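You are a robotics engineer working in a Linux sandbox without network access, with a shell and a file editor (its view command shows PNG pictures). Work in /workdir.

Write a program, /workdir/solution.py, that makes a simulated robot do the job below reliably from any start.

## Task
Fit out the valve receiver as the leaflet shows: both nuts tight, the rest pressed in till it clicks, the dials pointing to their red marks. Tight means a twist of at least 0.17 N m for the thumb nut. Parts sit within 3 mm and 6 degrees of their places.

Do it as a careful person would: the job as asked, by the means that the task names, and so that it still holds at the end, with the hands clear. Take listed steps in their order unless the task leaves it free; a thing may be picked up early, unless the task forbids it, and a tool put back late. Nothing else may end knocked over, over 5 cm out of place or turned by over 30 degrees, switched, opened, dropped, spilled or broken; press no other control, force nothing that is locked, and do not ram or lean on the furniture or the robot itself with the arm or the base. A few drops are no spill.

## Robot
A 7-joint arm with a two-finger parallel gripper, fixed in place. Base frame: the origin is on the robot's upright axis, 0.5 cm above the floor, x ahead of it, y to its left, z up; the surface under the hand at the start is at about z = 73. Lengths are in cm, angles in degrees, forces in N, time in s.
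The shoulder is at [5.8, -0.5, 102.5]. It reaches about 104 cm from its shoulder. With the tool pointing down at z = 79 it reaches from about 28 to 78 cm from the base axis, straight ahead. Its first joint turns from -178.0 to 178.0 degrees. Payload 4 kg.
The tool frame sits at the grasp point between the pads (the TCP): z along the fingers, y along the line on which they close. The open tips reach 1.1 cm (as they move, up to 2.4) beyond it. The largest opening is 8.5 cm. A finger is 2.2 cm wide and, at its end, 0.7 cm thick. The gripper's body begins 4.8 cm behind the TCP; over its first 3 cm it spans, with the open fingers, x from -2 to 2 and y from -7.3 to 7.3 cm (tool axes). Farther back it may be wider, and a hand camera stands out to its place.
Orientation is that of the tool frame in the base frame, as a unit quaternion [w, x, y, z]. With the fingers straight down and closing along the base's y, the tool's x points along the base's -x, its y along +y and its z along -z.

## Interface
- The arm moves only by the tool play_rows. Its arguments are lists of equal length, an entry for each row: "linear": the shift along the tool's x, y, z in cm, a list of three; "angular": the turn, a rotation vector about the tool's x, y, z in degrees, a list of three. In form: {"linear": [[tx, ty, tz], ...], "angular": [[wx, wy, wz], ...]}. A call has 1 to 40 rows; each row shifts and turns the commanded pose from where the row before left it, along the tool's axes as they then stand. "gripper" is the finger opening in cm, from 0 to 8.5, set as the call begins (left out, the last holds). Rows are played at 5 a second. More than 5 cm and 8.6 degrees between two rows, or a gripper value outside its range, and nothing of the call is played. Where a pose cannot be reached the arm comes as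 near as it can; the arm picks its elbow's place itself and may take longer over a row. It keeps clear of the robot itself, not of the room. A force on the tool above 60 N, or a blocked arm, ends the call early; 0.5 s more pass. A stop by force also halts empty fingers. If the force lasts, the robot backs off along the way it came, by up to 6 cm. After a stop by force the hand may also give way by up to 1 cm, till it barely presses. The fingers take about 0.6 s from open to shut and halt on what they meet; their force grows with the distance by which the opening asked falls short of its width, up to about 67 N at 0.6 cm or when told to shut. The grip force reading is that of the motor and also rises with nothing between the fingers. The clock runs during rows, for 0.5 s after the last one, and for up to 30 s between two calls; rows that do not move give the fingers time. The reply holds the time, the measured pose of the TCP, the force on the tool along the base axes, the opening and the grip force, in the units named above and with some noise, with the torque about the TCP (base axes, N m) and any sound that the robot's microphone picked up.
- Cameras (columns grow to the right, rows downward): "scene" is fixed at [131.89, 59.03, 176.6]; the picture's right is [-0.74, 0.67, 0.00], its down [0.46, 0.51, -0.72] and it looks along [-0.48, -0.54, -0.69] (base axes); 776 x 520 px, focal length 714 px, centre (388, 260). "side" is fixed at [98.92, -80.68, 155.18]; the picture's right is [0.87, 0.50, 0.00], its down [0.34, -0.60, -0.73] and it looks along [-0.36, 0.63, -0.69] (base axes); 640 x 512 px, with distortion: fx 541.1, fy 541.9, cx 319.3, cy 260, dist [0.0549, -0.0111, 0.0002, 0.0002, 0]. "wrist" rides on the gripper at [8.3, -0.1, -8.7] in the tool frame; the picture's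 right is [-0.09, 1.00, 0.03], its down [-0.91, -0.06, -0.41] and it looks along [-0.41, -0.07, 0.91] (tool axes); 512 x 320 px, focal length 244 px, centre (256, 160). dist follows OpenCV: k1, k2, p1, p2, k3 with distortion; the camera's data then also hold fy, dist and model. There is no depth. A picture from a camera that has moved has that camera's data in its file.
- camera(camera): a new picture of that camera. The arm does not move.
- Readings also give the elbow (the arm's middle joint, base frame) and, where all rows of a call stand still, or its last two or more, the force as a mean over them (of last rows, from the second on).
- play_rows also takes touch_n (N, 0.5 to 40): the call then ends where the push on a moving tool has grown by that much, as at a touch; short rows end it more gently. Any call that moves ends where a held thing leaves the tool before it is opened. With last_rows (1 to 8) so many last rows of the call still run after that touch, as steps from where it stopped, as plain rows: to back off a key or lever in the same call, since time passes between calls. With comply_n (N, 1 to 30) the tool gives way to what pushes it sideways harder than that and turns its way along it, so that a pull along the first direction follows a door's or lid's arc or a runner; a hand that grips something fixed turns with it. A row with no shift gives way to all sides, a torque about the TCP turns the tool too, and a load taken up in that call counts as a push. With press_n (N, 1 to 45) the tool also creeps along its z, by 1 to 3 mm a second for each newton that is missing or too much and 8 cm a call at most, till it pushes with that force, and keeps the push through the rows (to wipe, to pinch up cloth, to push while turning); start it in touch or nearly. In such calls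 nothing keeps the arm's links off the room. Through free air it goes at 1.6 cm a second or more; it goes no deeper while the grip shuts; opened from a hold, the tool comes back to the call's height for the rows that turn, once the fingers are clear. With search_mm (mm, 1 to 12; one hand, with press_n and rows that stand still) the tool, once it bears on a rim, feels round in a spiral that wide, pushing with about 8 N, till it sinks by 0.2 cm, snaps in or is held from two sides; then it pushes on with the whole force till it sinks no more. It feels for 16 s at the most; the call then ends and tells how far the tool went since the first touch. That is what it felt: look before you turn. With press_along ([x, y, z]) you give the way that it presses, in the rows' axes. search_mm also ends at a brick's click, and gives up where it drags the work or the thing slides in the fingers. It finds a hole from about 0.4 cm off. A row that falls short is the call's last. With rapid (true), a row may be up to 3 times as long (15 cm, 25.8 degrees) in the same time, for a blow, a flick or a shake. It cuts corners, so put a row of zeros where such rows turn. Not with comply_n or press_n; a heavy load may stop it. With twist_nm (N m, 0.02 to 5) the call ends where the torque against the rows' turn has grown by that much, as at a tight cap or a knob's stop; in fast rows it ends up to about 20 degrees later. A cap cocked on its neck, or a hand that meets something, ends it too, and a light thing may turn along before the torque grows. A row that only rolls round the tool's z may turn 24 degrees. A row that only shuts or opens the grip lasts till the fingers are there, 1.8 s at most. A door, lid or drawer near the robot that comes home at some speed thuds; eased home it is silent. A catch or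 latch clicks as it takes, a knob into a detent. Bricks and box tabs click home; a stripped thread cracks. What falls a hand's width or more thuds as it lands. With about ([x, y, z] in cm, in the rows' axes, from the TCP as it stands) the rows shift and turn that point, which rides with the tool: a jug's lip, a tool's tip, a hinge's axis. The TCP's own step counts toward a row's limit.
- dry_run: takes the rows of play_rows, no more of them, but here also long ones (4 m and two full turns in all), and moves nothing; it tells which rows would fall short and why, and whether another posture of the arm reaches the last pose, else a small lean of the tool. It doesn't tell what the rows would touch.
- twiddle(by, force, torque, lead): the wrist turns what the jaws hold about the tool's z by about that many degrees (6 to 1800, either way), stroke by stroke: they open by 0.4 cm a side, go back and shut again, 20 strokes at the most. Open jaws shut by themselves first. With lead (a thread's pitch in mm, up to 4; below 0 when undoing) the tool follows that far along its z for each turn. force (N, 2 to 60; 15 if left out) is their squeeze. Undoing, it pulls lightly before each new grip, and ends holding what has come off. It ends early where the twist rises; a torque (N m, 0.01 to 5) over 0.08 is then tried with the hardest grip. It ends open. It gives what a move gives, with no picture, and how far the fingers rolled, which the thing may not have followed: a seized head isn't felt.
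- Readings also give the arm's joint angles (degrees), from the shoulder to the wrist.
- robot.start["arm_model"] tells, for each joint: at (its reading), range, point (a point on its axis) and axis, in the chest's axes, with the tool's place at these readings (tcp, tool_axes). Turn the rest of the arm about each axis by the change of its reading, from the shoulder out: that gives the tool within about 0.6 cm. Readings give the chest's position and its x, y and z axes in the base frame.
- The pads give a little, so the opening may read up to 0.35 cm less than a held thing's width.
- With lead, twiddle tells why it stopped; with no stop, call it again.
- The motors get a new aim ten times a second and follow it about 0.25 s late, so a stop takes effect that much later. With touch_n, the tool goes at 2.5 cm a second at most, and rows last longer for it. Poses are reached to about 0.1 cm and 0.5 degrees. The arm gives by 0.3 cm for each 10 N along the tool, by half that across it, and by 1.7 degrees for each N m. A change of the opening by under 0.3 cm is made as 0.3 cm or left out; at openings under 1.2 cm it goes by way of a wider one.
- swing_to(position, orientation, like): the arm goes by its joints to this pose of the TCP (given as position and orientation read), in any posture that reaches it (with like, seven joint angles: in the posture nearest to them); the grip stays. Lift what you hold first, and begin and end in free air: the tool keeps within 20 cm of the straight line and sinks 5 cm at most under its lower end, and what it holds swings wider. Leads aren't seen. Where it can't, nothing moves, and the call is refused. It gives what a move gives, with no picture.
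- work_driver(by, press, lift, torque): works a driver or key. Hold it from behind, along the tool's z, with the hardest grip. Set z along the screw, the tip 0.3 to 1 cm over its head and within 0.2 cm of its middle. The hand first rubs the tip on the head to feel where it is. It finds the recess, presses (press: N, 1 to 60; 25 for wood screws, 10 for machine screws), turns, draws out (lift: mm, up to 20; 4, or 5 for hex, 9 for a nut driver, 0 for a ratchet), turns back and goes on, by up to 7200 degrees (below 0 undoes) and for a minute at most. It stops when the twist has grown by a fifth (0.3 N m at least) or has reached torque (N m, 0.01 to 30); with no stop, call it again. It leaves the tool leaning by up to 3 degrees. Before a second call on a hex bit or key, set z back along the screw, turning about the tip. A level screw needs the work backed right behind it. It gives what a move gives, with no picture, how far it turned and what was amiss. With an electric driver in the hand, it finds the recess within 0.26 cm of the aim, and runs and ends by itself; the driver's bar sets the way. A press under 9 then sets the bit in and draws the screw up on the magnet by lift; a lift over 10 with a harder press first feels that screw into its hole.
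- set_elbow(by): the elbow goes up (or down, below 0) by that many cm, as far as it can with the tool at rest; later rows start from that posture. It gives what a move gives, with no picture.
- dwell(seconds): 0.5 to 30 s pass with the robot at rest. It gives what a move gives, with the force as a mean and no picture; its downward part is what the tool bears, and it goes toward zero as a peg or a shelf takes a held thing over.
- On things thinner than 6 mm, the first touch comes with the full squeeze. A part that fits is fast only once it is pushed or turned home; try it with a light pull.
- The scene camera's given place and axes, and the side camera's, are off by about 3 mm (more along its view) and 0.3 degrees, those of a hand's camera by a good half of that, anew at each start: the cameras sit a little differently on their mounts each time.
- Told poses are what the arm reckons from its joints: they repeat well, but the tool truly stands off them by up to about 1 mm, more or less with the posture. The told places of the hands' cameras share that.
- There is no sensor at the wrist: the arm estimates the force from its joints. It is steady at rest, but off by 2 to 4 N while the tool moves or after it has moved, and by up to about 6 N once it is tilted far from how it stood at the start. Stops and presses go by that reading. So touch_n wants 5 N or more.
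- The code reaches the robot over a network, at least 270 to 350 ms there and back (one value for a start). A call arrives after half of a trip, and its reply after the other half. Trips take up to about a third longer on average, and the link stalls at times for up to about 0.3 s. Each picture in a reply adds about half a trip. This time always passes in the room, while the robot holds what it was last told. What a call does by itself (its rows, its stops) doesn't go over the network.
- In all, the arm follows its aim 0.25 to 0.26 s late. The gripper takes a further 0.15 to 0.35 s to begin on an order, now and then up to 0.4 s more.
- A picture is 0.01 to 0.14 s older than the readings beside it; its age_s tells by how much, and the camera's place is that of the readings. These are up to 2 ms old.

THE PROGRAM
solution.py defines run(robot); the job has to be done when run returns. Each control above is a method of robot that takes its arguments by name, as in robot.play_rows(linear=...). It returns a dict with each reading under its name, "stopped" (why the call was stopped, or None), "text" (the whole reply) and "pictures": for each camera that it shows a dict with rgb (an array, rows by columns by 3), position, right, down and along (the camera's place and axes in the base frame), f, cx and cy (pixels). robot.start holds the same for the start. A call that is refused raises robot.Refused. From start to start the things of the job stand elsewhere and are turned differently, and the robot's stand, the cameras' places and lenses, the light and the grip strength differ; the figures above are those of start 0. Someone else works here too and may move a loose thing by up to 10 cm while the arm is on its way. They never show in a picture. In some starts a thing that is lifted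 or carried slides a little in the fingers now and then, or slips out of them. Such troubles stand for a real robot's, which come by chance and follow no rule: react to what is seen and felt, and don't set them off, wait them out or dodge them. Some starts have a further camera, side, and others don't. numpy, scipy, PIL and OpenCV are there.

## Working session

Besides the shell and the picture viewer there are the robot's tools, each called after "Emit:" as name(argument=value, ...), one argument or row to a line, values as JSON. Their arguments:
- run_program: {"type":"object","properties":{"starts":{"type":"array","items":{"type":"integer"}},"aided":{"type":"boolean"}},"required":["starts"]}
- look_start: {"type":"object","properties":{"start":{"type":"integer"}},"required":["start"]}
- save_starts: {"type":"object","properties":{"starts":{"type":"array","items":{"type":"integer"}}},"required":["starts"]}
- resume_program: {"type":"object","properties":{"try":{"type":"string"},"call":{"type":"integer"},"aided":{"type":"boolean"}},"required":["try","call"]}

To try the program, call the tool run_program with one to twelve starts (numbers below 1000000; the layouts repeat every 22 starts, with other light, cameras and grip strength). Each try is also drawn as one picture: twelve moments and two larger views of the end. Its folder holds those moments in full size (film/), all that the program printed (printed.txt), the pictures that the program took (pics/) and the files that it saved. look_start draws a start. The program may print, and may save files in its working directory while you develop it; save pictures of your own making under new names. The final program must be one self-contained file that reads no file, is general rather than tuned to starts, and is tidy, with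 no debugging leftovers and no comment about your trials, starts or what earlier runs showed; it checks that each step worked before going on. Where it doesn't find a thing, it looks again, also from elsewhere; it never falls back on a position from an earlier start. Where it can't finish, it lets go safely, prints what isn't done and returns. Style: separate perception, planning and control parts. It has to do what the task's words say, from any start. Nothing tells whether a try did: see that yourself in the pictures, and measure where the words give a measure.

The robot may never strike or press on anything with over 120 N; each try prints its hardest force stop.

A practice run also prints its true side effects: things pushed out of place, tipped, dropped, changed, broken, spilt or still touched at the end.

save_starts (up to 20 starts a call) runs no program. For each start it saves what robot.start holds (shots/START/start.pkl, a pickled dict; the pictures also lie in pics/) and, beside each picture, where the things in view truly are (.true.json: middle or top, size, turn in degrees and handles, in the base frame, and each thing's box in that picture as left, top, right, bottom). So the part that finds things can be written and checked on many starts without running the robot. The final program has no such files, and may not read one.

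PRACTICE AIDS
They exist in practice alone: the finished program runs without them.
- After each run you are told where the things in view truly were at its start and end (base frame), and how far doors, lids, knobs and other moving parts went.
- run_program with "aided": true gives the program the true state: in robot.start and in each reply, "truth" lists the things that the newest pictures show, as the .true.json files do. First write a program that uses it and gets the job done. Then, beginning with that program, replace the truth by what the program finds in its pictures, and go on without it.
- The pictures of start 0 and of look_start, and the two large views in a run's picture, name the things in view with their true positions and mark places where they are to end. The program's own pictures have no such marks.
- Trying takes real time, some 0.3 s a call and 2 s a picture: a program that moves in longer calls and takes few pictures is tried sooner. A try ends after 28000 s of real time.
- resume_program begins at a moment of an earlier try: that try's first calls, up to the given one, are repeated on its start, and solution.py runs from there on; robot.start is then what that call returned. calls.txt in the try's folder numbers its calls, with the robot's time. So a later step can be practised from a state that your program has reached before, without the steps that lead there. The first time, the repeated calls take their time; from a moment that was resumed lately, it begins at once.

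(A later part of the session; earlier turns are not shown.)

```bash
cd /workdir && cat src/40_perception.py
```

```text
# ======================================================================================
# Perception: the things on the bench
# ======================================================================================

NOMINAL_TABLE = 73.0
GONE, FOUND, CLEAR = 0.15, 0.35, 0.6


@dataclass(eq=False)
class Part:
    kind: Kind
    shape: Shape
    seat: tuple
    pose: Pose = None
    quality: float = 0.0
    last_seen: np.ndarray = None
    seated: bool = False
    home: bool = False
    done: bool = False
    effort: int = 0
    misses: int = 0
    presses: int = 0
    trouble: str = "it is not fast in its place"
    tried: list = field(default_factory=list)    # tool poses at which it has been handled without getting it seated

    @property
    def middle(self):
        return self.pose(self.shape.middle)

    @property
    def depth(self):
        return self.kind.depth * self.shape.scale

    def settle(self, home):
        """Notes whether a press has brought it home; a nut or a dial is then still to be turned."""
        self.seated = self.home = home
        self.done = home and self.kind not in (NUT, DIAL)


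def level_grid(centre, half, step):
    ticks = [np.arange(-h, h + step / 2, step) for h in np.broadcast_to(half, 2)]
    x, y = np.meshgrid(*ticks, indexing="ij")
    return np.dstack([x, y, 0 * x]) + centre


def vote_map(views, material, grid, known=(), within=None):
    """The vote for a material, from -1 to 1, at each point of a grid. Near views count most, known bodies not at all."""
    total, count = 0.0, 0.0
    for view in views:
        cells = view.cells(view.project(grid))
        weight = view.uncovered(known, within)[cells] * unit(view.camera.t - grid)[..., 2] ** 4
        total = total + view.vote(material)[cells] / 100 * weight
        count = count + weight
    return (total - 0.02) / (count + 0.02)


def peaks(values, grid, radius):
    """The strengths and grid points of blobs of about this radius."""
    cells = radius / norm((grid[0, 1] - grid[0, 0])[:2])
    blobs = cv2.GaussianBlur(values, (0, 0), 0.5 * cells) - 0.8 * cv2.GaussianBlur(values, (0, 0), 1.5 * cells)
    tops = (blobs >= cv2.dilate(blobs, np.ones((2 * int(cells) + 1,) * 2))) & (blobs > 0.04)
    return list(zip(blobs[tops], grid[tops]))


def strongest(finds, apart, count):
    """The points of the strongest finds, no two closer on the table than apart."""
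    points = []
    for _, point in sorted(finds, key=lambda find: -find[0]):
        if len(points) < count and all(norm((point - other)[:2]) > apart for other in points):
            points.append(point)
    return points


def spun(shape, middle, rest=np.eye(3), step=15):
    """Poses of a shape with its middle at a point, turned all the way round."""
    return [Pose(R @ rest, middle) @ Pose(t=-shape.middle) for R in turn(np.outer(np.arange(0, 360, step), Z))]


def spot_board(views):
    """The board's rough pose (either way round) from its colour, or None."""
    grid = level_grid((20, 0, NOMINAL_TABLE + 1.3), 95, 1.0)
    teal = (vote_map(views, "teal", grid) > 0).astype(np.uint8)
    teal = cv2.morphologyEx(teal, cv2.MORPH_OPEN, np.ones((3, 3)))
    groups = cv2.connectedComponents(cv2.dilate(teal, np.ones((35, 35))))[1] * teal
    if teal.sum() < 250:
        return None
    points = grid[groups == 1 + np.argmax(np.bincount(groups.ravel())[1:])]
    (x, y), (width, depth), angle = cv2.minAreaRect(points[:, :2].astype(np.float32))
    return Pose(turn(Z * (angle + 90 * (width < depth))), (x, y, grid[0, 0, 2]))


def quality(shape, pose, views, screens=()):
    """How well the views bear out a shape at a pose: about 1 for a clear find, about 0 for nothing."""
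    total = weight = 0.0
    for view in views:
        tracing = Tracing(shape, pose, view, screens)
        if len(tracing.points) > 5:
            colours = rough_scores(shape, pose.R[None], pose(shape.middle)[None], [view])[0, 0]
            total += tracing.share * (1.2 * tracing.evidence(pose) + 0.3 * colours + 0.4 * tracing.contrast(pose))
            weight += tracing.share
    return total / max(weight + 0.1, 1.0)


@dataclass
class Hold:
    """How a part sits in the hand: its pose and the pinch's middle in the tool frame."""
    pose: Pose
    contact: np.ndarray
    width: float
    cost: float
    expected: Pose = None


def squeezed(part, hold):
    """The pose in the hand into which the closing pads bring a part; None if they get no firm hold of it."""
    closing, scale = hold.pose.R[1], part.shape.scale
    gaps = [norm(hold.pose(pinch.point * scale) - hold.contact) for pinch in part.kind.pinches]
    lines = [(pinch, side * axis) for pinch, gap in zip(part.kind.pinches, gaps) if gap == min(gaps)
             for axis in pinch.axes or [unit(closing * [1, 1, 0])] for side in (1, -1)]
    pinch, axis = max(lines, key=lambda line: line[1] @ closing)
    if angle_between(axis, closing) > 25 or np.isinf(pinch.cost):
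        return None
    pose = hold.pose.turned(turn_onto(hold.pose.R @ axis, Y), hold.contact)
    return pose.shifted(-Y * pose(pinch.point * scale)[1])


def refit_hold(part, hold, view):
    """Measures how a part sits in the hand; returns the quality of the fit and whether the part has slid."""
    def fitted(start, slide, tip):
        along = unit(start.axis * [1, 0, 1] + Z * 1e-6)
        frame = Pose(np.c_[np.cross(Y, along), Y, along], hold.contact)
        doubt = [slide, 0.05, slide, 1.5, tip, 0.01 if part.kind.is_round else 1.5, 0.015]
        fit = fit_edges(part.shape, start, views, doubt, frame=frame)
        eye = views[0].camera.t
        as_seen = Pose(fit.pose.R, eye + (fit.pose.t - eye) / fit.growth)
        return quality(part.shape, as_seen, views) - 0.002 * angle_between(fit.pose.axis, hold.expected.axis), fit.pose

    views = [view.from_tool()]
    mark, hold.pose = fitted(hold.expected, 0.06, 3)
    across_sight = unit(np.cross(Y, hold.contact - views[0].camera.t))
    others = [fitted(hold.expected.shifted(across_sight * slide), 0.08, 3) for slide in (-0.7, -0.35, 0.35, 0.7)]
    if mark < CLEAR:
        others += [fitted(hold.expected.turned(turn(Y * tip), hold.contact), 0.08, 5) for tip in (-36, -24, -12, 12, 24, 36)]
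    if max(mark, *(other_mark for other_mark, _ in others)) < FOUND:
        others += [fitted(fit_roughly(part.shape, [hold.pose], views, [0.5, 0.05, 0.5], [spread, 25, spread])[1], 0.3, 8)
                   for spread in (2, 15)]
    other_mark, other = max(others, key=first)
    slid = other_mark > max(mark + 0.2, FOUND)
    change = hold.pose @ hold.expected.inverse; far = other @ hold.expected.inverse  #dbg
    log('hold q %.2f' % mark, change(hold.contact) - hold.contact, turn_vector(change.R), 'other %.2f' % other_mark, far(hold.contact) - hold.contact, turn_vector(far.R), 'SLID' * bool(slid))  #dbg
    if slid:
        mark, hold.pose, hold.expected = other_mark, other, other
    part.pose = view.tool @ hold.pose
    return mark, slid


def follow(shape, pose, views, near, tilt, screens):
    """Fits a large thing that may have been pushed or rocked a little, with the most care near a point."""
    def fitted(start, reaches):
        return fit_edges(shape, start, views, [0.2, 0.2, 0.1, tilt, tilt, 0.5], reaches, screens, Pose(t=near))

    fit = fitted(pose, (6, 5, 4, 3, 2, 1.5))
    if fit.support < 0.36:
        starts = [pose.shifted(level(angle) * 0.6) for angle in range(0, 360, 60)]
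        starts += [pose.turned(turn(Z * angle), near) for angle in (-12, -8, -4, 4, 8, 12)]
        starts += [pose.turned(turn(unit(np.cross(Z, near - pose.t)) * angle), pose(Z * shape.bounds[0]))
                   for angle in (-3, -1.5, 1.5, 3) if tilt > 0.1]
        other = max((fitted(start, (12, 9, 6, 4, 3, 2, 1.5)) for start in starts), key=lambda fit: fit.support)
        if other.support > fit.support + 0.03:
            return other
    return fit


class Bench:
    """Where everything on the table is."""

    def __init__(self):
        self.scale, self.table = 1.0, NOMINAL_TABLE
        self.board = self.cabinet = self.leaflet = None
        self.board_shape = self.holder_shape = self.cabinet_shape = self.table_outline = None
        self.leaflet_shape = Shape(leaflet_solids(), spacing=1.2)
        self.cloth = np.empty((0, 3))
        self.parts = []
        self.headroom = 28    # how high over the table there may be things that are not yet known

    def place(self, frame, seat):
        return frame @ Pose(turn(Z * seat[3]), np.array(seat[:3]) * self.scale)

    def holders(self, kind):
        """The poses in which a kind of part can stand in the holders on the board."""
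        return [self.place(self.board, (*seat, 0)) for kinds, seat in HOLDERS if kind in kinds]

    def holder_at(self, kind, pose):
        """The holder in which a part with this pose stands, or None."""
        return next((holder for holder in self.holders(kind) if norm(pose.t - holder.t) < 0.5 and pose.axis[2] > 0.98), None)

    def base(self, point):
        return self.cabinet if self.over_cabinet(point) else self.board

    def ground(self, points):
        """The height of the table or the board under each point."""
        on_board = (np.abs(self.board.inverse(points))[..., :2] < self.board_shape.bounds[1, :2]).all(-1)
        return np.where(on_board, self.board.t[2], self.table)

    def safe_ground(self, points):
        return np.full(points.shape[:-1], self.table + self.headroom) if self.headroom else self.ground(points)

    def on_table(self, points):
        sides = ConvexHull(self.table_outline[:, :2]).equations
        return (points[..., :2] @ sides[:, :2].T + sides[:, 2] < 0).all(-1)

    def over_cabinet(self, points, margin=0.0):
        return (np.abs(self.cabinet.inverse(points))[..., :2] < self.cabinet_shape.bounds[1, :2] + margin).all(-1)

    def screens(self, but=None, near=None):
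        """The bodies that may hide something (near a point) from a camera."""
        return [(self.cabinet_shape, self.cabinet), (self.leaflet_shape, self.leaflet)] + [
            (part.shape, part.pose) for part in self.parts if part.pose and part is not but
            and (near is None or 1.0 < norm(part.middle - near) < part.shape.radius + 6)]

    @property
    def lost(self):
        return [part for part in self.parts if not part.pose]

    def neighbours(self, part, gap):
        """The loose parts near a part, the nearest first."""
        gaps = {other: norm(other.middle - part.middle) - other.shape.radius
                for other in self.parts if other is not part and other.pose and not other.seated}
        return sorted((other for other in gaps if gaps[other] < gap), key=gaps.get)

    def without(self, parts):
        bench = copy(self)
        bench.parts = [part for part in self.parts if part not in parts]
        return bench

    def obstacles(self, but=None):
        """Points on all that the arm has to keep clear of."""
        bodies = [(self.holder_shape, self.board)] + self.screens(but)
        cloth = [self.cloth + shift for shift in product((-0.4, 0.4), (-0.4, 0.4), [1])]
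        return np.vstack([pose(shape.cloud) for shape, pose in bodies if pose] + cloth)

    def find_board(self, views):
        """Finds the board, and with it the table's height and the size of the whole kit."""
        rough = spot_board(views)
        if rough is None:
            return False
        best = None
        for scale, half_turn in product((0.93, 0.97, 1.01), (0, 180)):
            shape = Shape(board_solids(), scale, 0.9)
            pose = rough @ Pose(turn(Z * half_turn))
            for reaches in ((20, 14, 10, 7), (5, 3, 2, 1.5)):
                fit = fit_edges(shape, pose, views, [3, 3, 1, 0.01, 0.01, 3, 0.03], reaches)
                pose, scale = fit.pose, scale * fit.growth
                shape = Shape(board_solids(), scale, 0.9)
            if best is None or fit.support > best[0]:
                best = fit.support, pose, scale
        support, self.board, scale = best
        self.set_scale(scale)
        return support > 0.25

    def set_scale(self, scale):
        self.scale, self.table = scale, self.board.t[2] - 0.8 * scale
        self.board_shape = Shape(board_solids(), self.scale, 0.5)
        self.holder_shape = Shape(board_solids()[1:], self.scale)
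        self.cabinet_shape = Shape(cabinet_solids(), self.scale, 0.5)
        shapes = {kind: Shape(kind.solids, self.scale) for step in STEPS for kind, _ in step}
        self.parts = [Part(kind, shapes[kind], seat) for step in STEPS for kind, seat in step]

    def find_leaflet(self, views):
        """The leaflet stands along the board's edge."""
        beside = self.board @ Pose(t=(0, 13, self.table - self.board.t[2]))
        _, moved = fit_roughly(self.leaflet_shape, [beside], views, [3, 3, 0], [0, 0, 6])
        fits = [fit_edges(self.leaflet_shape, pose, views, [2, 2, 0.01, 0.01, 0.01, 3], (6, 4, 3, 2), frame=pose)
                for pose in (beside, moved)]
        self.leaflet = max(fits, key=lambda fit: fit.support).pose

    def find_cloth(self, views):
        """Points that fill the space where all views show purple cloth."""
        plan = self.board(level_grid((0, 0, 0), (80, 40), 1.5)).reshape(-1, 3)
        plan = plan[vote_map(views, "purple", plan) > -0.2]
        points = np.vstack([plan + Z * height for height in np.arange(0, 12, 1.5)])
        self.cloth = points[vote_map(views, "purple", points) > 0.3] if len(plan) > 20 else points[:0]

    def find_cabinet(self, views):
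        """Finds the black panel with the white sockets."""
        def fitted(pose):
            return fit_edges(shape, pose, seen, [1, 1, 1, 3, 3, 5], (6, 4, 3, 2, 1.5))

        shape = self.cabinet_shape
        grid = level_grid((*self.board.t[:2], self.board.t[2] + 5.4 * self.scale), 55, 1.5)
        black = vote_map(views, "black", grid, [(self.leaflet_shape, self.leaflet)], self.table_outline)
        for point in strongest(peaks(black, grid, 10), 8, 4) + [grid.mean((0, 1))]:
            seen = self.views_of(point, views, [])
            seeds = np.array_split(spun(shape, point + Z * shape.middle[2], step=10), 6)
            best = max((fitted(fit_roughly(shape, group, seen, [3, 3, 0.3], [1, 1, 10])[1]) for group in seeds),
                       key=lambda fit: fit.support)
            best = max((fitted(self.place(best.pose, (slip, 0, 0, angle))) for slip in (-5.5, 0, 5.5) for angle in (0, 180)),
                       key=lambda fit: fit.support)
            fitted_parts = [(part.shape, self.place(best.pose, part.seat)) for part in self.parts if part.seated]
            log('cabinet q', quality(shape, best.pose, seen, fitted_parts))  #dbg
            if quality(shape, best.pose, seen, fitted_parts) > 0.85 - 0.015 * len(fitted_parts):
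                self.move_cabinet(best.pose)
                return True
        return False

    def views_of(self, point, views, screens, count=3):
        """The nearest views that show a point well."""
        around = point + 1.2 * np.array([X, Y, -X, -Y])
        clear = [view for view in views if view.shows(around).all() and not any(
            shape.hides(pose.inverse(point[None] + Z), pose.inverse(view.camera.t))[0] for shape, pose in screens)]
        return sorted(clear, key=lambda view: norm(view.camera.t - point))[:count]

    def floor(self, points):
        return np.where(self.over_cabinet(points), self.cabinet.t[2], self.ground(points))

    def oddness(self, part, pose):
        """A penalty for a pose in which the part would float, sink into the bench or stand on edge."""
        points = pose(part.shape.vertices)
        clearance = (points[:, 2] - (self.floor if self.over_cabinet(points).all() else self.ground)(points)).min()
        ups = [R[2] for R in turn(np.array([0 * Z, *part.kind.rests]))]
        if part.kind.period == 180:
            lean = min(angle_between(np.abs(pose.R[2]), np.abs(up)) for up in ups)
        else:
            lean = min(abs(angle_between(pose.axis, Z) - angle_between(up, Z)) for up in ups)
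        propped = max(0.6, 0.05 * part.shape.radius ** 2)
        return max(0.8 * (-0.3 - clearance), 0.3 * (clearance - propped), 0) + min((lean / 80) ** 2, 0.15)

    def resting(self, part, cue):
        """The ways in which a part may rest on level ground with one material's middle over the origin."""
        points, labels, names = part.shape.patches
        key = points[labels == names.index(cue)].mean(0)
        return [Pose(rest, -rest @ key - Z * ((part.shape.vertices - key) @ rest[2]).min())
                for rest in turn(np.array([0 * Z, *part.kind.rests]))], key

    def fitted(self, part, pose, views, screens=(), reaches=(3, 2, 1.5), tilt=5):
        """The (quality, pose) of a part after its edges are fitted."""
        pose = fit_edges(part.shape, pose, views, [0.3] * 3 + [tilt, tilt, 5], reaches, screens,
                         Pose(t=pose(part.shape.middle))).pose
        return quality(part.shape, pose, views, screens) - self.oddness(part, pose), pose

    def sharpen(self, part, pose, views, screens):
        """The best (quality, pose) among a pose, tipped versions of it and those that look much the same.

        A pose in which the part stands or lies flat is taken if it is nearly as good.
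        """
        def best_of(poses, tilt=5):
            return max((self.fitted(part, pose, views, screens, (4, 3, 2, 1.5, 1.2), tilt) for pose in poses), key=first)

        body = part.shape.solids[0].bounds.mean(0)
        _, pose = best_of([pose] + [pose.turned(turn(level(a) * 14), pose(body)) for a in (0, 120, 240)])
        twins = [pose @ Pose().turned(turn(vector), body) for vector in part.kind.twins]
        if len(twins) > 3:
            twins.sort(key=lambda twin: -quality(part.shape, twin, views))
        mark, pose = best_of([pose] + twins[:3])
        up = max((pose.R @ axis for axis in ([Z, Y, -Y] if part.kind.period == 180 else [Z])), key=lambda axis: axis[2])
        if angle_between(up, Z) < 25:
            flat_mark, flat = best_of([pose.turned(turn_onto(up, Z), pose(body))], 0.01)
            if flat_mark > mark - 0.05:
                return max(mark, flat_mark), flat
        return mark, pose

    def tumbled(self, part, middle, views, screens):
        """The best (quality, pose) of a part near a point, however it is turned."""
        seeds = [Pose(R, middle) @ Pose(t=-part.shape.middle) for R in Rotation.random(1200, 0).as_matrix()]
        poses = [fit_roughly(part.shape, group, views, [0.15 * part.shape.radius] * 3, [12] * 3)[1]
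                 for group in np.array_split(seeds, 60)]
        finds = sorted((self.fitted(part, pose, views, screens) for pose in poses), key=first)
        return max((self.sharpen(part, pose, views, screens) for _, pose in finds[-4:]), key=first)

    def candidates(self, part, views, cue, point):
        """The (quality, pose, views) of a part for each way in which it may rest at a point."""
        seen = self.views_of(point, views, self.screens(part, point))
        for rest in self.resting(part, cue)[0] if seen else []:
            seeds = [Pose(R, (*point[:2], self.floor(point))) @ rest for R in turn(np.outer(range(0, 360, 10), Z))]
            score, pose = fit_roughly(part.shape, seeds, seen, np.array([0.2, 0.2, 0.1]) * part.shape.radius,
                                      [7, 7, 15], give_up=0.05)
            if score > 0.2:
                yield *self.fitted(part, pose, seen), seen

    def askew(self, part, views, grid):
        """The (quality, pose, views) of a part that may lean on something, at the likeliest places."""
        for point in self.places(part, part.kind.cues[0], views, grid, 2):
            screens = self.screens(part, point)
            if len(seen := self.views_of(point, views, screens)) > 1:
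                yield *self.tumbled(part, point, seen, screens), seen

    def in_holders(self, part, views, centre, radius):
        """The (quality, pose, views) of a part for each holder near a point in which it may stand."""
        for pose in self.holders(part.kind):
            middle = pose(part.shape.middle)
            if norm((middle - centre)[:2]) < radius and (seen := self.views_of(middle, views, self.screens(part, middle))):
                yield *self.fitted(part, pose, seen), seen

    def is_free(self, part, pose):
        """Whether a part could be at a pose without being inside something else."""
        points = pose(part.shape.skin(0.5)[0])
        points = points[points[:, 2] > points[:, 2].min() + 0.4]
        return not any(shape.holds(placed.inverse(points), margin).mean() > 0.3 for shape, placed, margin in [
            (self.holder_shape, self.board, 0.15), *[(*body, 0.3) for body in self.screens(part)]])

    def places(self, part, cue, views, grid, count):
        """Where over a grid of points, on the table or on the cabinet, one of the part's materials shows."""
        x, y, _ = np.moveaxis(self.leaflet.inverse(grid), -1, 0)
        on_cabinet = grid[0, 0, 2] > self.table + 3
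        open_table = (self.over_cabinet(grid) == on_cabinet) & ((np.abs(x) > 21) | (y < 0.5)) & (
            cv2.blur(vote_map(views, "purple", grid + Z), (5, 5)) < -0.2)
        rests, key = self.resting(part, cue)
        known = self.screens()[int(on_cabinet):] + [(self.holder_shape, self.board)] * (cue in ("amber", "brass", "yellow"))
        finds = []
        for height in {round(rest(key)[2] + 0.5 + extra) for rest, extra in [(rests[0], 1), *product(rests, [0])]}:
            votes = np.maximum(vote_map(views, cue, grid + Z * height, known, self.table_outline), -0.2) + 0.2
            finds += peaks(votes * open_table, grid + Z * height, min(0.55 * part.shape.radius, 2.2))
        return strongest(finds, 1.5, count)

    def find_parts(self, parts, views, centre, half, on_cabinet=False, fallen=None):
        """Looks for these parts round a point, the large ones first and the clearest finds first."""
        height = self.cabinet.t[2] - 0.4 if on_cabinet else self.table + 0.4
        grid = Pose(self.board.R, (*centre[:2], height))(level_grid((0, 0, 0), half, 0.5))
        for part in parts:
            part.pose, part.quality = None, 0.0
        tried = {}
        leaning = next((list(self.askew(part, views, grid)) for part in parts if part.kind is fallen), [])
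        for size, needed in ((3.5, CLEAR), (2.5, CLEAR), (0, CLEAR), (2.5, FOUND), (0, FOUND)):
            wanted = [part for part in parts if part.pose is None and part.shape.radius > size * self.scale]
            finds = []
            for kind, part in {part.kind: part for part in wanted}.items():
                finds += [(kind, *find) for find in self.in_holders(part, views, centre, norm(np.ones(2) * half))]
                finds += [(kind, *find) for find in leaning if kind is fallen]
                for cue in kind.cues:
                    for point in self.places(part, cue, views, grid, 4 if needed == CLEAR else 12):
                        if (kind, cue, *point) not in tried:
                            tried[kind, cue, *point] = list(self.candidates(part, views, cue, point))
                        finds += [(kind, *find) for find in tried[kind, cue, *point]]
            for kind, mark, pose, seen in sorted(finds, key=lambda find: -find[1]):
                part = next((part for part in wanted if part.kind is kind and part.pose is None), None)
                if part and mark > needed - 0.15 and self.is_free(part, pose):
                    mark, pose = self.sharpen(part, pose, seen, self.screens(part, pose(part.shape.middle)))
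                    if mark > needed:
                        part.pose, part.quality = pose, mark

    def find_table(self, views):
        """The outline of the wood round the board."""
        grid = Pose(self.board.R, (*self.board.t[:2], self.table))(level_grid((0, 0, 0), (70, 45), 1.0))
        wood = sum(np.pad(view.table / 50 - 1, 1)[view.cells(view.project(grid))] * view.shows(grid) for view in views)
        beside_board = (np.abs(self.board.inverse(grid))[..., :2] < self.board_shape.bounds[1, :2] + 5).all(-1)
        areas = cv2.connectedComponents(cv2.morphologyEx(((wood > 0) | beside_board).astype(np.uint8),
                                                         cv2.MORPH_OPEN, np.ones((3, 3))))[1]
        inside = grid[areas == areas[70, 45]]
        self.table_outline = inside[ConvexHull(inside[:, :2]).vertices]

    def find_fixtures(self, views):
        """Finds all but the parts."""
        if not self.find_board(views):
            return False
        self.find_table(views)
        self.find_leaflet(views)
        self.find_cloth(views)
        if not self.find_cabinet(views):
            return False
        self.headroom = 14
        return True

    def refit(self, part, views):
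        """Finds a part anew in close views of the place where it was, and its neighbours with it."""
        part.last_seen = middle = part.middle
        for other in self.neighbours(part, 6):
            screens = self.screens(other, other.middle)
            if len(self.views_of(other.middle, views, screens)) > 1:
                other.last_seen = other.middle
                other.quality, pose = self.sharpen(other, other.pose, views, screens)
                log('neighbour', other.kind.name, '%.2f' % other.quality)  #dbg
                other.pose = pose if other.quality > GONE else None
        mark, pose = self.sharpen(part, part.pose, views, self.screens(part, middle))
        self.find_parts([part], views, middle, 4 if mark > CLEAR else 14, self.over_cabinet(middle))
        log('refit %.2f search %.2f' % (mark, part.quality))  #dbg
        if mark > max(part.quality, FOUND):
            part.pose, part.quality = pose, mark
        if part.quality < 0.9:
            mark, pose = self.tumbled(part, part.middle if part.pose else middle, views, self.screens(part, middle))
            log('tumbled %.2f' % mark)  #dbg
            if mark > max(part.quality + 0.03, FOUND) and self.is_free(part, pose):
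                part.pose, part.quality = pose, mark
        self.find_parts([other for other in self.lost if other is not part], views, middle, 12)
        if part.pose and (holder := self.holder_at(part.kind, part.pose)):
            part.pose = part.pose.shifted(Z * (holder.t - part.pose.t))
        if part.pose and part.kind in VALVES:
            if socket := self.socket_of(part):
                part.pose = Pose(turn_onto(socket.axis, part.pose.axis) @ socket.R, part.pose.t)
            else:
                part.pose = fit_roll(part.shape, part.pose, views)

    def socket_of(self, part):
        """The holder or seat in which a part stands, if any."""
        return self.seat(part) if self.is_in_seat(part) else self.holder_at(part.kind, part.pose)

    def hides_turn(self, part):
        """Whether it cannot be seen how a part is turned: so it is with a valve that stands on its pins."""
        return part.kind in VALVES and part.pose.axis[2] > 0.7 and not self.socket_of(part)

    def confirm(self, part, view):
        """Corrects a part's pose by a last view from the hand over it; False if it is no longer there."""
        screens = self.screens(part, part.middle)
        part.pose = fit_edges(part.shape, part.pose, [view], [0.1, 0.1, 0.02, 0.3, 0.3, 0.5, 0.015],
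                              screens=screens, frame=Pose(t=part.middle)).pose
        return quality(part.shape, part.pose, [view], screens) > GONE

    def refit_board(self, views, near):
        fit = follow(self.board_shape, self.board, views, near, 0.001, self.screens())
        log('board', (fit.pose @ self.board.inverse)(near) - near, 'support %.2f' % fit.support)  #dbg
        if fit.support > 0.2:
            self.board, self.table = fit.pose, fit.pose.t[2] - 0.8 * self.scale

    def refit_cabinet(self, views, near):
        """Measures the cabinet anew, with the most care near a point; False if the views show that it is not there."""
        screens = [(part.shape, part.pose) for part in self.parts if part.pose and self.over_cabinet(part.middle, 3)]
        share = max(Tracing(self.cabinet_shape, self.cabinet, view, screens).share for view in views)
        if share < (0.05 if self.over_cabinet(near) else 0.25):
            return True
        fit = follow(self.cabinet_shape, self.cabinet, views, near, 0.2, screens)
        change = fit.pose @ self.cabinet.inverse  #dbg
        log('cabinet', change(near) - near, turn_vector(change.R), 'support %.2f share %.2f' % (fit.support, share))  #dbg
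        if fit.support > 0.15:
            self.move_cabinet(fit.pose)
        return fit.support > 0.15 or share < 0.2

    def seat(self, part):
        return self.place(self.cabinet, part.seat)

    def misfit(self, part):
        """A part's pose relative to its seat."""
        return self.seat(part).inverse @ part.pose

    def is_in_seat(self, part):
        misfit = self.misfit(part)
        return norm(misfit.t[:2]) < 0.3 and abs(misfit.t[2]) < 0.75 * part.depth and angle_between(misfit.axis, Z) < 10

    def move_cabinet(self, pose):
        self.cabinet = pose
        for part in self.parts:
            if part.seated:
                part.pose = self.place(pose, part.seat)
```

```bash
cd /workdir && cat src/90_dbg.py && cat dev/resume.py && sed -n 1,140p src/20_models.py
```

```text
import os, time, pickle, builtins
np.set_printoptions(precision=2, suppress=True, linewidth=220, legacy='1.25')
_DBG = dict(file=None, truth=None, calls=0, time=0.0, n=0)


def log(*a):
    if _DBG['file']:
        builtins.print(*a, file=_DBG['file'], flush=True)


CAP, WALL_CAP, ONLY, FORCE_PUSH = 4200, 7200, (), ()


class Capped(BaseException):
    pass


class Spy:
    KNOWN = ('text', 'time', 'position', 'orientation', 'contact_force', 'torque', 'grip_width', 'grasp_force', 'joint angles', 'elbow',
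             'chest position', 'chest axes', 'truth', 'pictures', "joints allow a turn about the tool's z of", 'mean force')

    def __init__(self, robot):
        self._r, self.start, self.Refused = robot, robot.start, robot.Refused
        _DBG['file'] = open('log.txt', 'w')
        _DBG['t0'] = time.time()

    def __getattr__(self, name):
        def call(**k):
            if _DBG['time'] > CAP or time.time() - _DBG['t0'] > WALL_CAP:
                raise Capped
            short = {a: (np.round(b, 2).tolist() if not isinstance(b, (str, bool)) else b) for a, b in k.items() if a not in ('linear', 'angular', 'position', 'orientation', 'like', 'press_along', 'about')}
            if 'linear' in k:
                short = dict(n=len(k['linear']), d=np.sum(k['linear'], 0).round(2).tolist(), **short)
            try:
                r = getattr(self._r, name)(**k)
            except self.Refused as e:
                log('   .', name, 'REFUSED', e)
                raise
            finally:
                _DBG['calls'] += 1
            if r.get('truth'):
                _DBG['truth'] = r['truth']
            if name != 'camera' and 'position' in r:
                _DBG['time'] = r['time']
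                ex = {a: (b.split(';')[0] if isinstance(b, str) else b) for a, b in r.items() if a not in self.KNOWN and b is not None and not a.startswith('stopped in')}
                if 'like' in k and np.abs(np.array(k['like']) - r['joint angles']).max() > 8:
                    ex['WANTED'] = np.round(k['like'])
                log('   .', _DBG['calls'], r['time'], name[:5], short, 'p', r['position'], 'F', r.get('mean force', r['contact_force']), 'T', r['torque'], 'g', r['grip_width'], r['grasp_force'],
                    'q', np.round(r['joint angles']).astype(int).tolist(), ex or '')
            return r
        return call


def truth_of(part):
    key = {'orange coil': 'orange', 'green coil': 'green', 'pilot light': 'pilot', 'thumb nut': 'nut'}.get(part.kind.name, part.kind.name)
    ts = [t for t in _DBG['truth'] or [] if key in t['name']]
    if not ts or part.pose is None:
        return ''
    t = min(ts, key=lambda t: norm(t['centre'] - part.middle))
    return f"true-est {np.array(t['centre']) - part.middle} tilt {t['tilt']}/{angle_between(part.pose.axis, Z):.0f} yaw {t['yaw']}/{heading(part.pose.R[:, 0]):.0f}"


def overlay(view, items, centre=None, half=None, out=400):
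    if centre is not None:
        u = view.project(np.array(centre)); k = out / 2 / (half * view.focal / norm(centre - view.camera.t)); off = out / 2 - k * u; size = (out, out)
    else:
        k, off, size = 1, np.zeros(2), tuple(map(int, view.size))
    im = cv2.warpAffine(view.rgb[..., ::-1].copy(), np.array([[k, 0, off[0]], [0, k, off[1]]], float), size, flags=cv2.INTER_CUBIC)
    for n, (sh, po) in enumerate(items):
        t = Tracing(sh, po, view, items[:1] if n else ())
        for a, b in zip(view.project(po(t.points - t.spans * .2)) * k + off, view.project(po(t.points + t.spans * .2)) * k + off):
            if max(abs(a).max(), abs(b).max()) < 5000:
                cv2.line(im, tuple((a * 16).astype(int)), tuple((b * 16).astype(int)), (0, 255, 0) if n else (255, 0, 255), 1, cv2.LINE_AA, 4)
    return im


def plain(view):
    return dict(rgb=view.rgb, f=view.focal, centre=view.centre, camera=(view.camera.R, view.camera.t), opening=view.opening,
                tool=(view.tool.R, view.tool.t) if hasattr(view, 'tool') else None)


def state(fitter):
    B = fitter.bench
    return dict(scale=B.scale, table=B.table, cloth=B.cloth, table_outline=B.table_outline, seats=[p.seated for p in B.parts],
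                poses=[p and (p.R, p.t) for p in [B.board, B.cabinet, B.leaflet] + [p.pose for p in B.parts]],
                mount=[(m.R, m.t) for m in (fitter.hand.mount.told, fitter.hand.mount.true)], joints=fitter.hand.joints, shoulder=fitter.hand.arm.shoulder)


def report(fitter, tag, views, part=None):
    if not _DBG['file']:
        return
    B = fitter.bench
    _DBG['n'] += 1
    name = f"d{_DBG['n']:03d}_{tag}" + ('_' + part.kind.name.replace(' ', '') if part else '')
    if part is None:
        for p in B.parts:
            log('  ', p.kind.name, 'q %.2f' % p.quality, truth_of(p))
        ims = [overlay(v, B.screens()) for v in views]
        ims += [ims[0] * 0] * (-len(ims) % 3)
        im = np.vstack([np.hstack(ims[k:k + 3]) for k in range(0, len(ims), 3)])
    elif part.pose is None:
        log(name, 'not found')
        im = np.hstack([overlay(v, []) for v in views])
    else:
        log(name, 'q %.2f' % quality(part.shape, part.pose, views, B.screens(part, part.middle)), truth_of(part))
        im = np.hstack([overlay(v, [(part.shape, part.pose), (B.cabinet_shape, B.cabinet), (B.holder_shape, B.board)], part.middle, part.shape.radius + 2.5) for v in views])
    cv2.imwrite(name + '.jpg', im)
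    with open('views.pkl', 'ab') as f:
        pickle.dump(dict(name=name, part=part and B.parts.index(part), state=state(fitter), truth=_DBG['truth'],
                         views=[{**plain(v), 'rgb': cv2.imencode('.jpg', v.rgb, [cv2.IMWRITE_JPEG_QUALITY, 96, cv2.IMWRITE_JPEG_SAMPLING_FACTOR, cv2.IMWRITE_JPEG_SAMPLING_FACTOR_444])[1]} for v in views]), f)


def mark(fitter, part, attempt):
    log(f"== {part.kind.name} attempt {attempt} call {_DBG['calls']} t {_DBG['time']:.0f} cpu {time.process_time():.0f} wall {time.time() - _DBG['t0']:.0f}")
    with open('states.pkl', 'ab') as f:
        pickle.dump((_DBG['calls'], state(fitter)), f)
"""python dev/resume.py RUN_S:n exp.py -> solution.py that restores the state of record n and calls experiment(fitter, part)"""
import sys,re,pickle,base64,subprocess
r,n=sys.argv[1].split(':');run,s=map(int,r.split('_'));D=f'/workdir/runs/{run:03d}_start{s}/'
f=open(D+'views.pkl','rb')
while True:
    rec=pickle.load(f)
    if rec['name'].startswith(f'd{int(n):03d}'):break
for l in open(D+'log.txt'):
    if l.startswith(rec['name']):break
    m=re.match(r'   \. \d+ ([\d.]+) ',l)
    if m:t=m.group(1)
call=[l for l in open(D+'calls.txt') if l.split()[1]==t and 'camera' not in l][0]
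data=base64.b64encode(pickle.dumps(dict(state=rec['state'],part=rec['part'],tool=rec['views'][-1]['tool'],held=any(k in rec['name'] for k in ('seat','lifted','stuck','noclick'))))).decode()
open('/workdir/tmp/resume_x.py','w').write(f'''
import base64
_REC = pickle.loads(base64.b64decode("{data}"))
def run(robot):
    d=_REC['state'];fitter=Fitter(Spy(robot));B=fitter.bench;hand=fitter.hand
    P=[p and Pose(*p) for p in d['poses']]
    B.board,B.cabinet,B.leaflet=P[:3];B.set_scale(d['scale']);B.cloth=d['cloth'];B.table_outline=d['table_outline'];B.headroom=0
    for p,q,s in zip(B.parts,P[3:],d['seats']):
        p.pose=q;p.seated=bool(s);p.done=p.home=p.seated
        if q:p.last_seen=p.middle
    hand.mount=Mount(*[Pose(*m) for m in d['mount']])
    part=B.parts[_REC['part']] if _REC['part'] is not None else None
    if part:part.done=part.home=False
    if _REC['held']:
        pose=Pose(*_REC['tool']).inverse@part.pose
        contact=min((pose(p.point*B.scale) for p in part.kind.pinches),key=lambda c:norm(c-Z))
        hand.part,hand.hold=part,Hold(pose,contact,hand.opening+0.1,0,pose)
    try:experiment(fitter,part)
    except Capped:print('CAPPED')
'''+open(sys.argv[2]).read())
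subprocess.run(['python','/workdir/dev/build.py','/workdir/tmp/resume_x.py']);print(rec['name'],'try',f'{run:03d}_start{s}','call',call)

# ======================================================================================
# What the hand, the cabinet and the parts look like
# ======================================================================================

# The ranges of hue, saturation and value in which each material shows.
ANY_HUE = (0, 360)
COLOURS = {
    "amber": [((27, 50), (0.55, 1), (0.5, 1))],
    "beech": [((22, 55), (0.2, 0.6), (0.4, 1))],
    "black": [((-20, 70), (0, 0.58), (0, 0.38)), (ANY_HUE, (0, 0.25), (0, 0.38)), (ANY_HUE, (0, 1), (0, 0.08))],
    "blue": [((206, 235), (0.35, 0.9), (0.3, 1))],
    "brass": [((25, 55), (0.6, 1), (0.25, 1)), ((30, 65), (0.25, 1), (0.8, 1)),
              (ANY_HUE, (0, 0.4), (0.98, 1))],
    "brown": [((0, 29), (0.45, 0.95), (0.12, 0.48))],
    "gold": [((33, 56), (0.55, 0.95), (0.4, 1))],
    "green": [((92, 145), (0.33, 0.8), (0.15, 0.85))],
    "maroon": [((-12, 18), (0.52, 1), (0.2, 0.78))],
    "mirror": [((-20, 70), (0, 0.6), (0, 0.26)), (ANY_HUE, (0, 0.25), (0, 0.35)), (ANY_HUE, (0, 1), (0, 0.15))],
    "orange": [((15, 40), (0.55, 1), (0.5, 1)), ((12, 30), (0.42, 1), (0.85, 1))],
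    "purple": [((250, 325), (0.2, 1), (0.1, 1))],
    "red": [((-12, 15), (0.6, 1), (0.35, 1))],
    "silver": [(ANY_HUE, (0, 0.18), (0.3, 1))],
    "steel": [(ANY_HUE, (0, 0.4), (0.22, 1))],
    "table": [((10, 62), (0.2, 0.85), (0.4, 1))],
    "teal": [((150, 202), (0.3, 0.85), (0.2, 0.9))],
    "walnut": [((10, 50), (0.3, 0.9), (0.1, 0.6))],
    "white": [(ANY_HUE, (0, 0.3), (0.5, 1))],
    "yellow": [((22, 45), (0.48, 0.88), (0.3, 0.9))],
}


def tip_reach(opening):
    """How far the finger tips stand beyond the TCP."""
    return np.sqrt(33.05 - (opening / 2 - 0.57) ** 2) - 3.3


def finger_blocks(opening):
    """Both fingers as boxes (low corner, high corner) in the tool frame."""
    side, tip = opening / 2, tip_reach(opening)
    one = np.array([[[-1.1, side, tip - 3.8], [1.1, side + 0.8, tip]],
                    [[-0.7, side, tip - 3.8], [0.7, side + 1.35, tip - 0.7]],
                    [[-1.35, side + 0.3, tip - 6.0], [1.35, side + 1.9, tip - 3.7]],
                    [[-1.35, side + 0.3, tip - 6.2], [1.35, side + 3.1, tip - 4.4]]])
    return np.concatenate([one, np.sort(one * [1, -1, 1], 1)])


def body_blocks(opening):
    """The rest of the hand: finger links, housing, cable box, wrist camera and the arm's own camera."""
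    side, tip = opening / 2, tip_reach(opening)
    blocks = [(-2, 2, side + 1.4, -8, tip - 4.6), (-1.4, 1.4, 0.55 * side + 5, -8, tip - 6.2),
              (-2, 2, 0.25 * side + 6.2, -10.5, -5.6), (-3.7, 3.7, 2.2, -17, -6.6), (-2.9, 2.9, 3.9, -17, -6.6),
              (-6.5, 0, 2.1, -13, -8), (0, 10.5, 2.0, -13.5, -7.6), (0, 7.3, 4.6, -19, -13.8)]
    return np.array([[[x0, -half, z0], [x1, half, z1]] for x0, x1, half, z0, z1 in blocks])


def pad_solids(opening):
    """The pads, each a rubber sheet on a plate with rounded tip corners."""
    outline = np.array([[1.1, -3.75], [1.1, -0.3], [1.0, -0.1], [0.8, 0], [-0.8, 0], [-1.0, -0.1],
                        [-1.1, -0.3], [-1.1, -3.75]]) + [0, tip_reach(opening)]
    rings = np.array([np.c_[outline, np.full(8, opening / 2 + depth)] for depth in (0, 0.12, 0.72)])
    return [Solid(rings @ np.c_[-side * X, Z, side * Y].T, ["black", "steel"]) for side in (1, -1)]


ONE_PIN = [(0, 0)]
TWO_PINS = [(-0.8, 0), (0.8, 0)]
FOUR_PINS = list(product((-0.6, 0.6), repeat=2))


def pins(pattern):
    return [lathe("steel", [(0.08, -1.0), (0.15, -0.8), (0.15, 0)], (x, y, 0)) for x, y in pattern]


def socket(material, size, x, y, pattern, bore):
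    return [box(material, (*size, 1.2), (x, y, 0))] + [disc("hole", bore, (x + a, y + b, 1.2)) for a, b in pattern]


def square_socket(material, side, height, x, y):
    return [box(material, (side, side, height), (x, y, 0)), box("hole", (1.24, 1.24, 0.004), (x, y, height))]


def cabinet_solids():
    solids = [box("black", (29.3, 15.35, 0.3), (0, 0, -0.3)), box("walnut", (29.9, 15.9, 5.0), (0, 0, -5.3))]
    for x in (-5.5, 0, 5.5):
        solids += socket("white", (3.26, 3.26), x, 5, FOUR_PINS, 0.17)
    for x, y in ((-2.8, 0.6), (2.8, 0.6), (-11.6, 6), (-11.6, 2)):
        solids += socket("white", (3.26, 1.66), x, y, TWO_PINS, 0.17)
    solids += socket("brass", (1.8, 1.8), 7.2, -4.4, ONE_PIN, 0.17) + square_socket("brass", 3.02, 1.7, -12, -2.8)
    for x in (-5.2, 1.8):
        solids += [lathe("brass", [(0.82, 0), (0.82, 0.2)], (x, -4.4, 0)),
                   lathe("brass", [(0.28, 0.2), (0.28, 1.4)], (x, -4.4, 0))]
    solids += [lathe("brass", [(0.25, 0), (0.25, 1.7)], (12, y, 0)) for y in (-5, 5)]
    return solids + [disc("brass", 0.26, (x, y, 0.08)) for x in (-14.1, 14.1) for y in (-7.1, 7.1)]


def board_solids():
    solids = [box("teal", (71.8, 23.5, 0.8), (0, 0, -0.8)), box("beech", (0.6, 1.8, 4.2), (25.35, 7.2, 0))]
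    for x in (-32.75, -26.05, -19.35):
        solids += socket("beech", (3, 3), x, 7, FOUR_PINS, 0.2)
    for x, y in ((-32.15, -6.8), (-25.75, -6.8), (-31.45, 0), (-21.95, 0)):
        solids += socket("beech", (3, 1.8), x, y, TWO_PINS, 0.2)
    solids += socket("beech", (1.6, 1.6), -19.45, -6.8, ONE_PIN, 0.2)
    return solids + square_socket("beech", 2.6, 1.5, 19.95, 7.2)


def leaflet_solids():
    return [box("white", (42, 0.1, 29.7), (0, 0, 0.3), turn(X * -30))]


def valve_solids(colour):
    profile = [(1.3, 0), (1.3, 2.15), (1.38, 2.7), (1.8, 4.6), (1.75, 5.58), (1.53, 6.3), (0.99, 7.05), (0.25, 7.45)]
    return [lathe(["brown"] + [colour] * 3 + ["mirror"] * 3, profile)] + pins(FOUR_PINS)


def coil_solids(colour, radius):
    ring = lathe(colour, [(radius, -0.7), (radius, 0.7)], (0, 0, radius + 1), turn(X * 90), 32)
    eyes = [disc("hole", radius - 1.25, (0, -0.7 * side, radius + 1), turn(X * 90 * side)) for side in (1, -1)]
    return [ring, box("brown", (2.9, 1.4, 1.25))] + eyes + pins(TWO_PINS)


def condenser_solids():
    def ring(x, y, bevel, z):
        half = np.array([[x, y - bevel, z], [x - bevel, y, z], [bevel - x, y, z], [-x, y - bevel, z]])
        return np.vstack([half, half * [-1, -1, 1]])

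    rings = [ring(1.24, 0.55, 0.01, 0), ring(1.38, 0.69, 0.14, 0.14), ring(1.38, 0.69, 0.14, 2.45), ring(1.24, 0.55, 0.01, 2.59)]
    return [Solid(rings, "blue")] + pins(TWO_PINS)


def pilot_solids():
    profile = [(0.7, 0), (0.7, 1.27), (0.8, 1.86), (0.6, 2.55), (0.25, 2.77)]
    return [lathe(["brass"] + ["amber"] * 3, profile)] + pins(ONE_PIN)


def nut_solids():
    return [lathe("brass", [(0.75, 0), (0.75, 0.5), (1.21, 0.63), (1.21, 1.78)]),
            disc("hole", 0.22, (0, 0, 1.78)), disc("hole", 0.22, (0, 0, 0), turn(X * 180))]


def dial_solids():
```

```bash
cd /workdir && cat dev/slips.py && cd dev && python slips.py 18 21 24 | cut -c1-210
```

```text
from lib import *
import re
num=lambda s:[float(x) for x in re.findall(r'-?\d+\.?\d*(?:e-?\d+)?',s)]
for run in map(int,sys.argv[1:]):
  for s in starts_of(run):
    L=open(f'/workdir/runs/{run:03d}_start{s}/log.txt').read().split('\n');held=False;ev=[]
    for i,l in enumerate(L):
        if l.startswith('== '): name=l[3:].split(' attempt')[0];held=False
        if l.startswith('plan'): plan=l[5:].split('[')[0]+'['+l.split('[')[1].split(']')[0]+']'
        if l.startswith('width') and 'True' in l: held=True;w=num(l);t0=t;f0=g[1]
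        m=re.match(r'   \. \d+ ([\d.]+) .* p \[([^]]*)\].* g ([\d.]+) ([-\d.]+) ',l)
        if m:
            t=float(m[1]);g=float(m[3]),float(m[4])
            if held and "'gripper'" in l and g[1]<5: held=False
            if held and (g[0]<.5 or g[1]<5):
                held=False;nx=next((x for x in L[i:] if re.match(r'd\d+_(search|inspect)',x)),None);ev.append((name,plan,w,f0,t-t0,np.array(num(m[2])),g,nx))
    if ev: R={r['name'][:4]:r for r in records(run,s)}
    for name,plan,w,f0,dt,p,g,nx in ev:
        d=None
        if nx:
            n=int(nx[1:4]);key={'orange coil':'orange','green coil':'green','pilot light':'pilot','thumb nut':'nut'}.get(name,name)
            ts=[t['centre'] for k in (0,1) for t in (R.get(f'd{n+k:03d}',{}).get('truth') or []) if key in t['name']]
            d=ts and min(norm((np.array(t)-p)[:2]) for t in ts).round()
        print(run,s,name[:9],plan,'w',w,'F%.0f'%f0,'dt%.0f'%dt,'z%.0f'%(p[2]-74),g,'dist',d)
18 0 condenser relay 2.6 lean 0.0 [-0.75 -0.    1.98] w [3.29, 3.5] F66 dt10 z15 (0.0, 23.5) dist 2.0
18 12 condenser direct 2.4 lean 55.0 [-0.75 -0.    2.05] w [2.59, 2.6] F41 dt6 z17 (2.59, 0.0) dist 16.0
18 17 condenser direct 2.9 lean 45.0 [0.75 0.   2.3 ] w [2.6, 2.6] F81 dt4 z14 (0.0, 65.0) dist 3.0
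18 17 condenser direct 3.7 lean 25.0 [0.  0.  2.3] w [2.6, 2.6] F82 dt18 z19 (0.0, 64.9) dist 4.0
18 17 condenser direct 4.1 lean 25.0 [0.  0.  2.3] w [2.6, 2.6] F82 dt87 z17 (0.0, 65.0) dist 8.0
18 17 condenser direct 5.7 lean 12.0 [0.   0.   2.55] w [2.65, 2.6] F82 dt23 z14 (0.0, 63.3) dist 2.0
18 19 condenser direct 3.2 lean 37.0 [0.75 0.   2.3 ] w [2.76, 2.7] F73 dt4 z12 (0.0, 54.2) dist 1.0
21 24 condenser relay 5.6 lean 14.0 [0.   0.   2.51] w [1.44, 3.1] F53 dt2 z6 (0.0, 40.8) dist 1.0
21 24 condenser direct 3.4 lean 44.0 [0.   0.   2.54] w [2.72, 2.8] F53 dt7 z11 (0.0, 42.9) dist 4.0
21 24 orange co direct 3.6 lean 44.0 [-0.75 -0.    2.14] w [4.12, 4.2] F52 dt6 z21 (0.0, 26.8) dist 1.0
21 26 pilot lig relay 4.1 lean 8.0 [0.75 0.   2.1 ] w [1.45, 1.5] F45 dt7 z15 (0.0, 36.7) dist 3.0
21 26 orange co relay 6.4 lean 19.0 [-0.75 -0.    2.17] w [3.71, 4.0] F45 dt2 z8 (2.55, 1.4) dist 2.0
21 26 orange co relay 6.4 lean 18.0 [0.4  0.   2.17] w [3.71, 4.0] F45 dt15 z15 (2.64, 0.0) dist 1.0
21 28 orange co direct 3.4 lean 47.0 [-0.75 -0.    1.67] w [3.88, 4.0] F45 dt10 z27 (1.04, 3.3) dist 87.0
21 37 condenser direct 3.2 lean 37.0 [-0.75 -0.    2.3 ] w [2.59, 2.6] F35 dt7 z20 (0.0, 27.6) dist 1.0
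21 37 condenser relay 5.7 lean 0.0 [0.4  0.   1.93] w [3.96, 3.9] F35 dt6 z15 (2.81, 0.1) dist 4.0
21 37 dial direct 0.1 lean 0.0 [0.   0.   1.51] w [2.55, 2.5] F35 dt8 z13 (0.0, 25.0) dist 1.0
21 37 orange co relay 5.1 lean 0.0 [-0.75 -0.    1.93] w [3.89, 3.9] F34 dt6 z16 (1.63, 2.7) dist 0.0
21 39 condenser relay 5.6 lean 14.0 [0.   0.   2.52] w [1.2, 3.0] F72 dt2 z6 (0.0, 58.6) dist 1.0
21 53 orange co direct 3.3 lean 59.0 [-0.75 -0.    2.16] w [4.07, 4.1] F87 dt14 z14 (0.0, 47.2) dist 5.0
24 76 transform direct 0.8 lean 0.0 [0.   0.   2.01] w [3.04, 3.1] F79 dt8 z21 (0.0, 63.7) dist 0.0
24 76 thumb nut direct 0.1 lean 5.0 [0.   0.   1.51] w [2.43, 2.4] F80 dt2 z6 (0.0, 63.6) dist 0.0
24 76 condenser relay 4.5 lean 15.0 [0.75 0.   2.3 ] w [2.69, 2.7] F80 dt20 z12 (0.0, 61.1) dist 2.0
24 77 pilot lig direct 4.5 lean 21.0 [0.75 0.   2.34] w [1.52, 1.6] F40 dt37 z8 (0.0, 32.1) dist 3.0
24 85 green coi direct 0.3 lean 0.0 [0.   0.   1.85] w [1.35, 1.4] F91 dt8 z21 (0.0, 69.4) dist 14.0
24 86 condenser relay 4.5 lean 4.0 [0.   0.   2.55] w [2.68, 2.7] F74 dt8 z12 (0.0, 58.8) dist 10.0
24 86 red valve direct 1.8 lean 53.0 [0.   0.   1.98] w [3.35, 3.5] F74 dt2 z5 (3.41, 0.1) dist 787.0
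24 87 condenser relay 5.9 lean 14.0 [0.   0.   2.51] w [2.89, 3.2] F82 dt10 z13 (0.0, 64.9) dist 72.0
```

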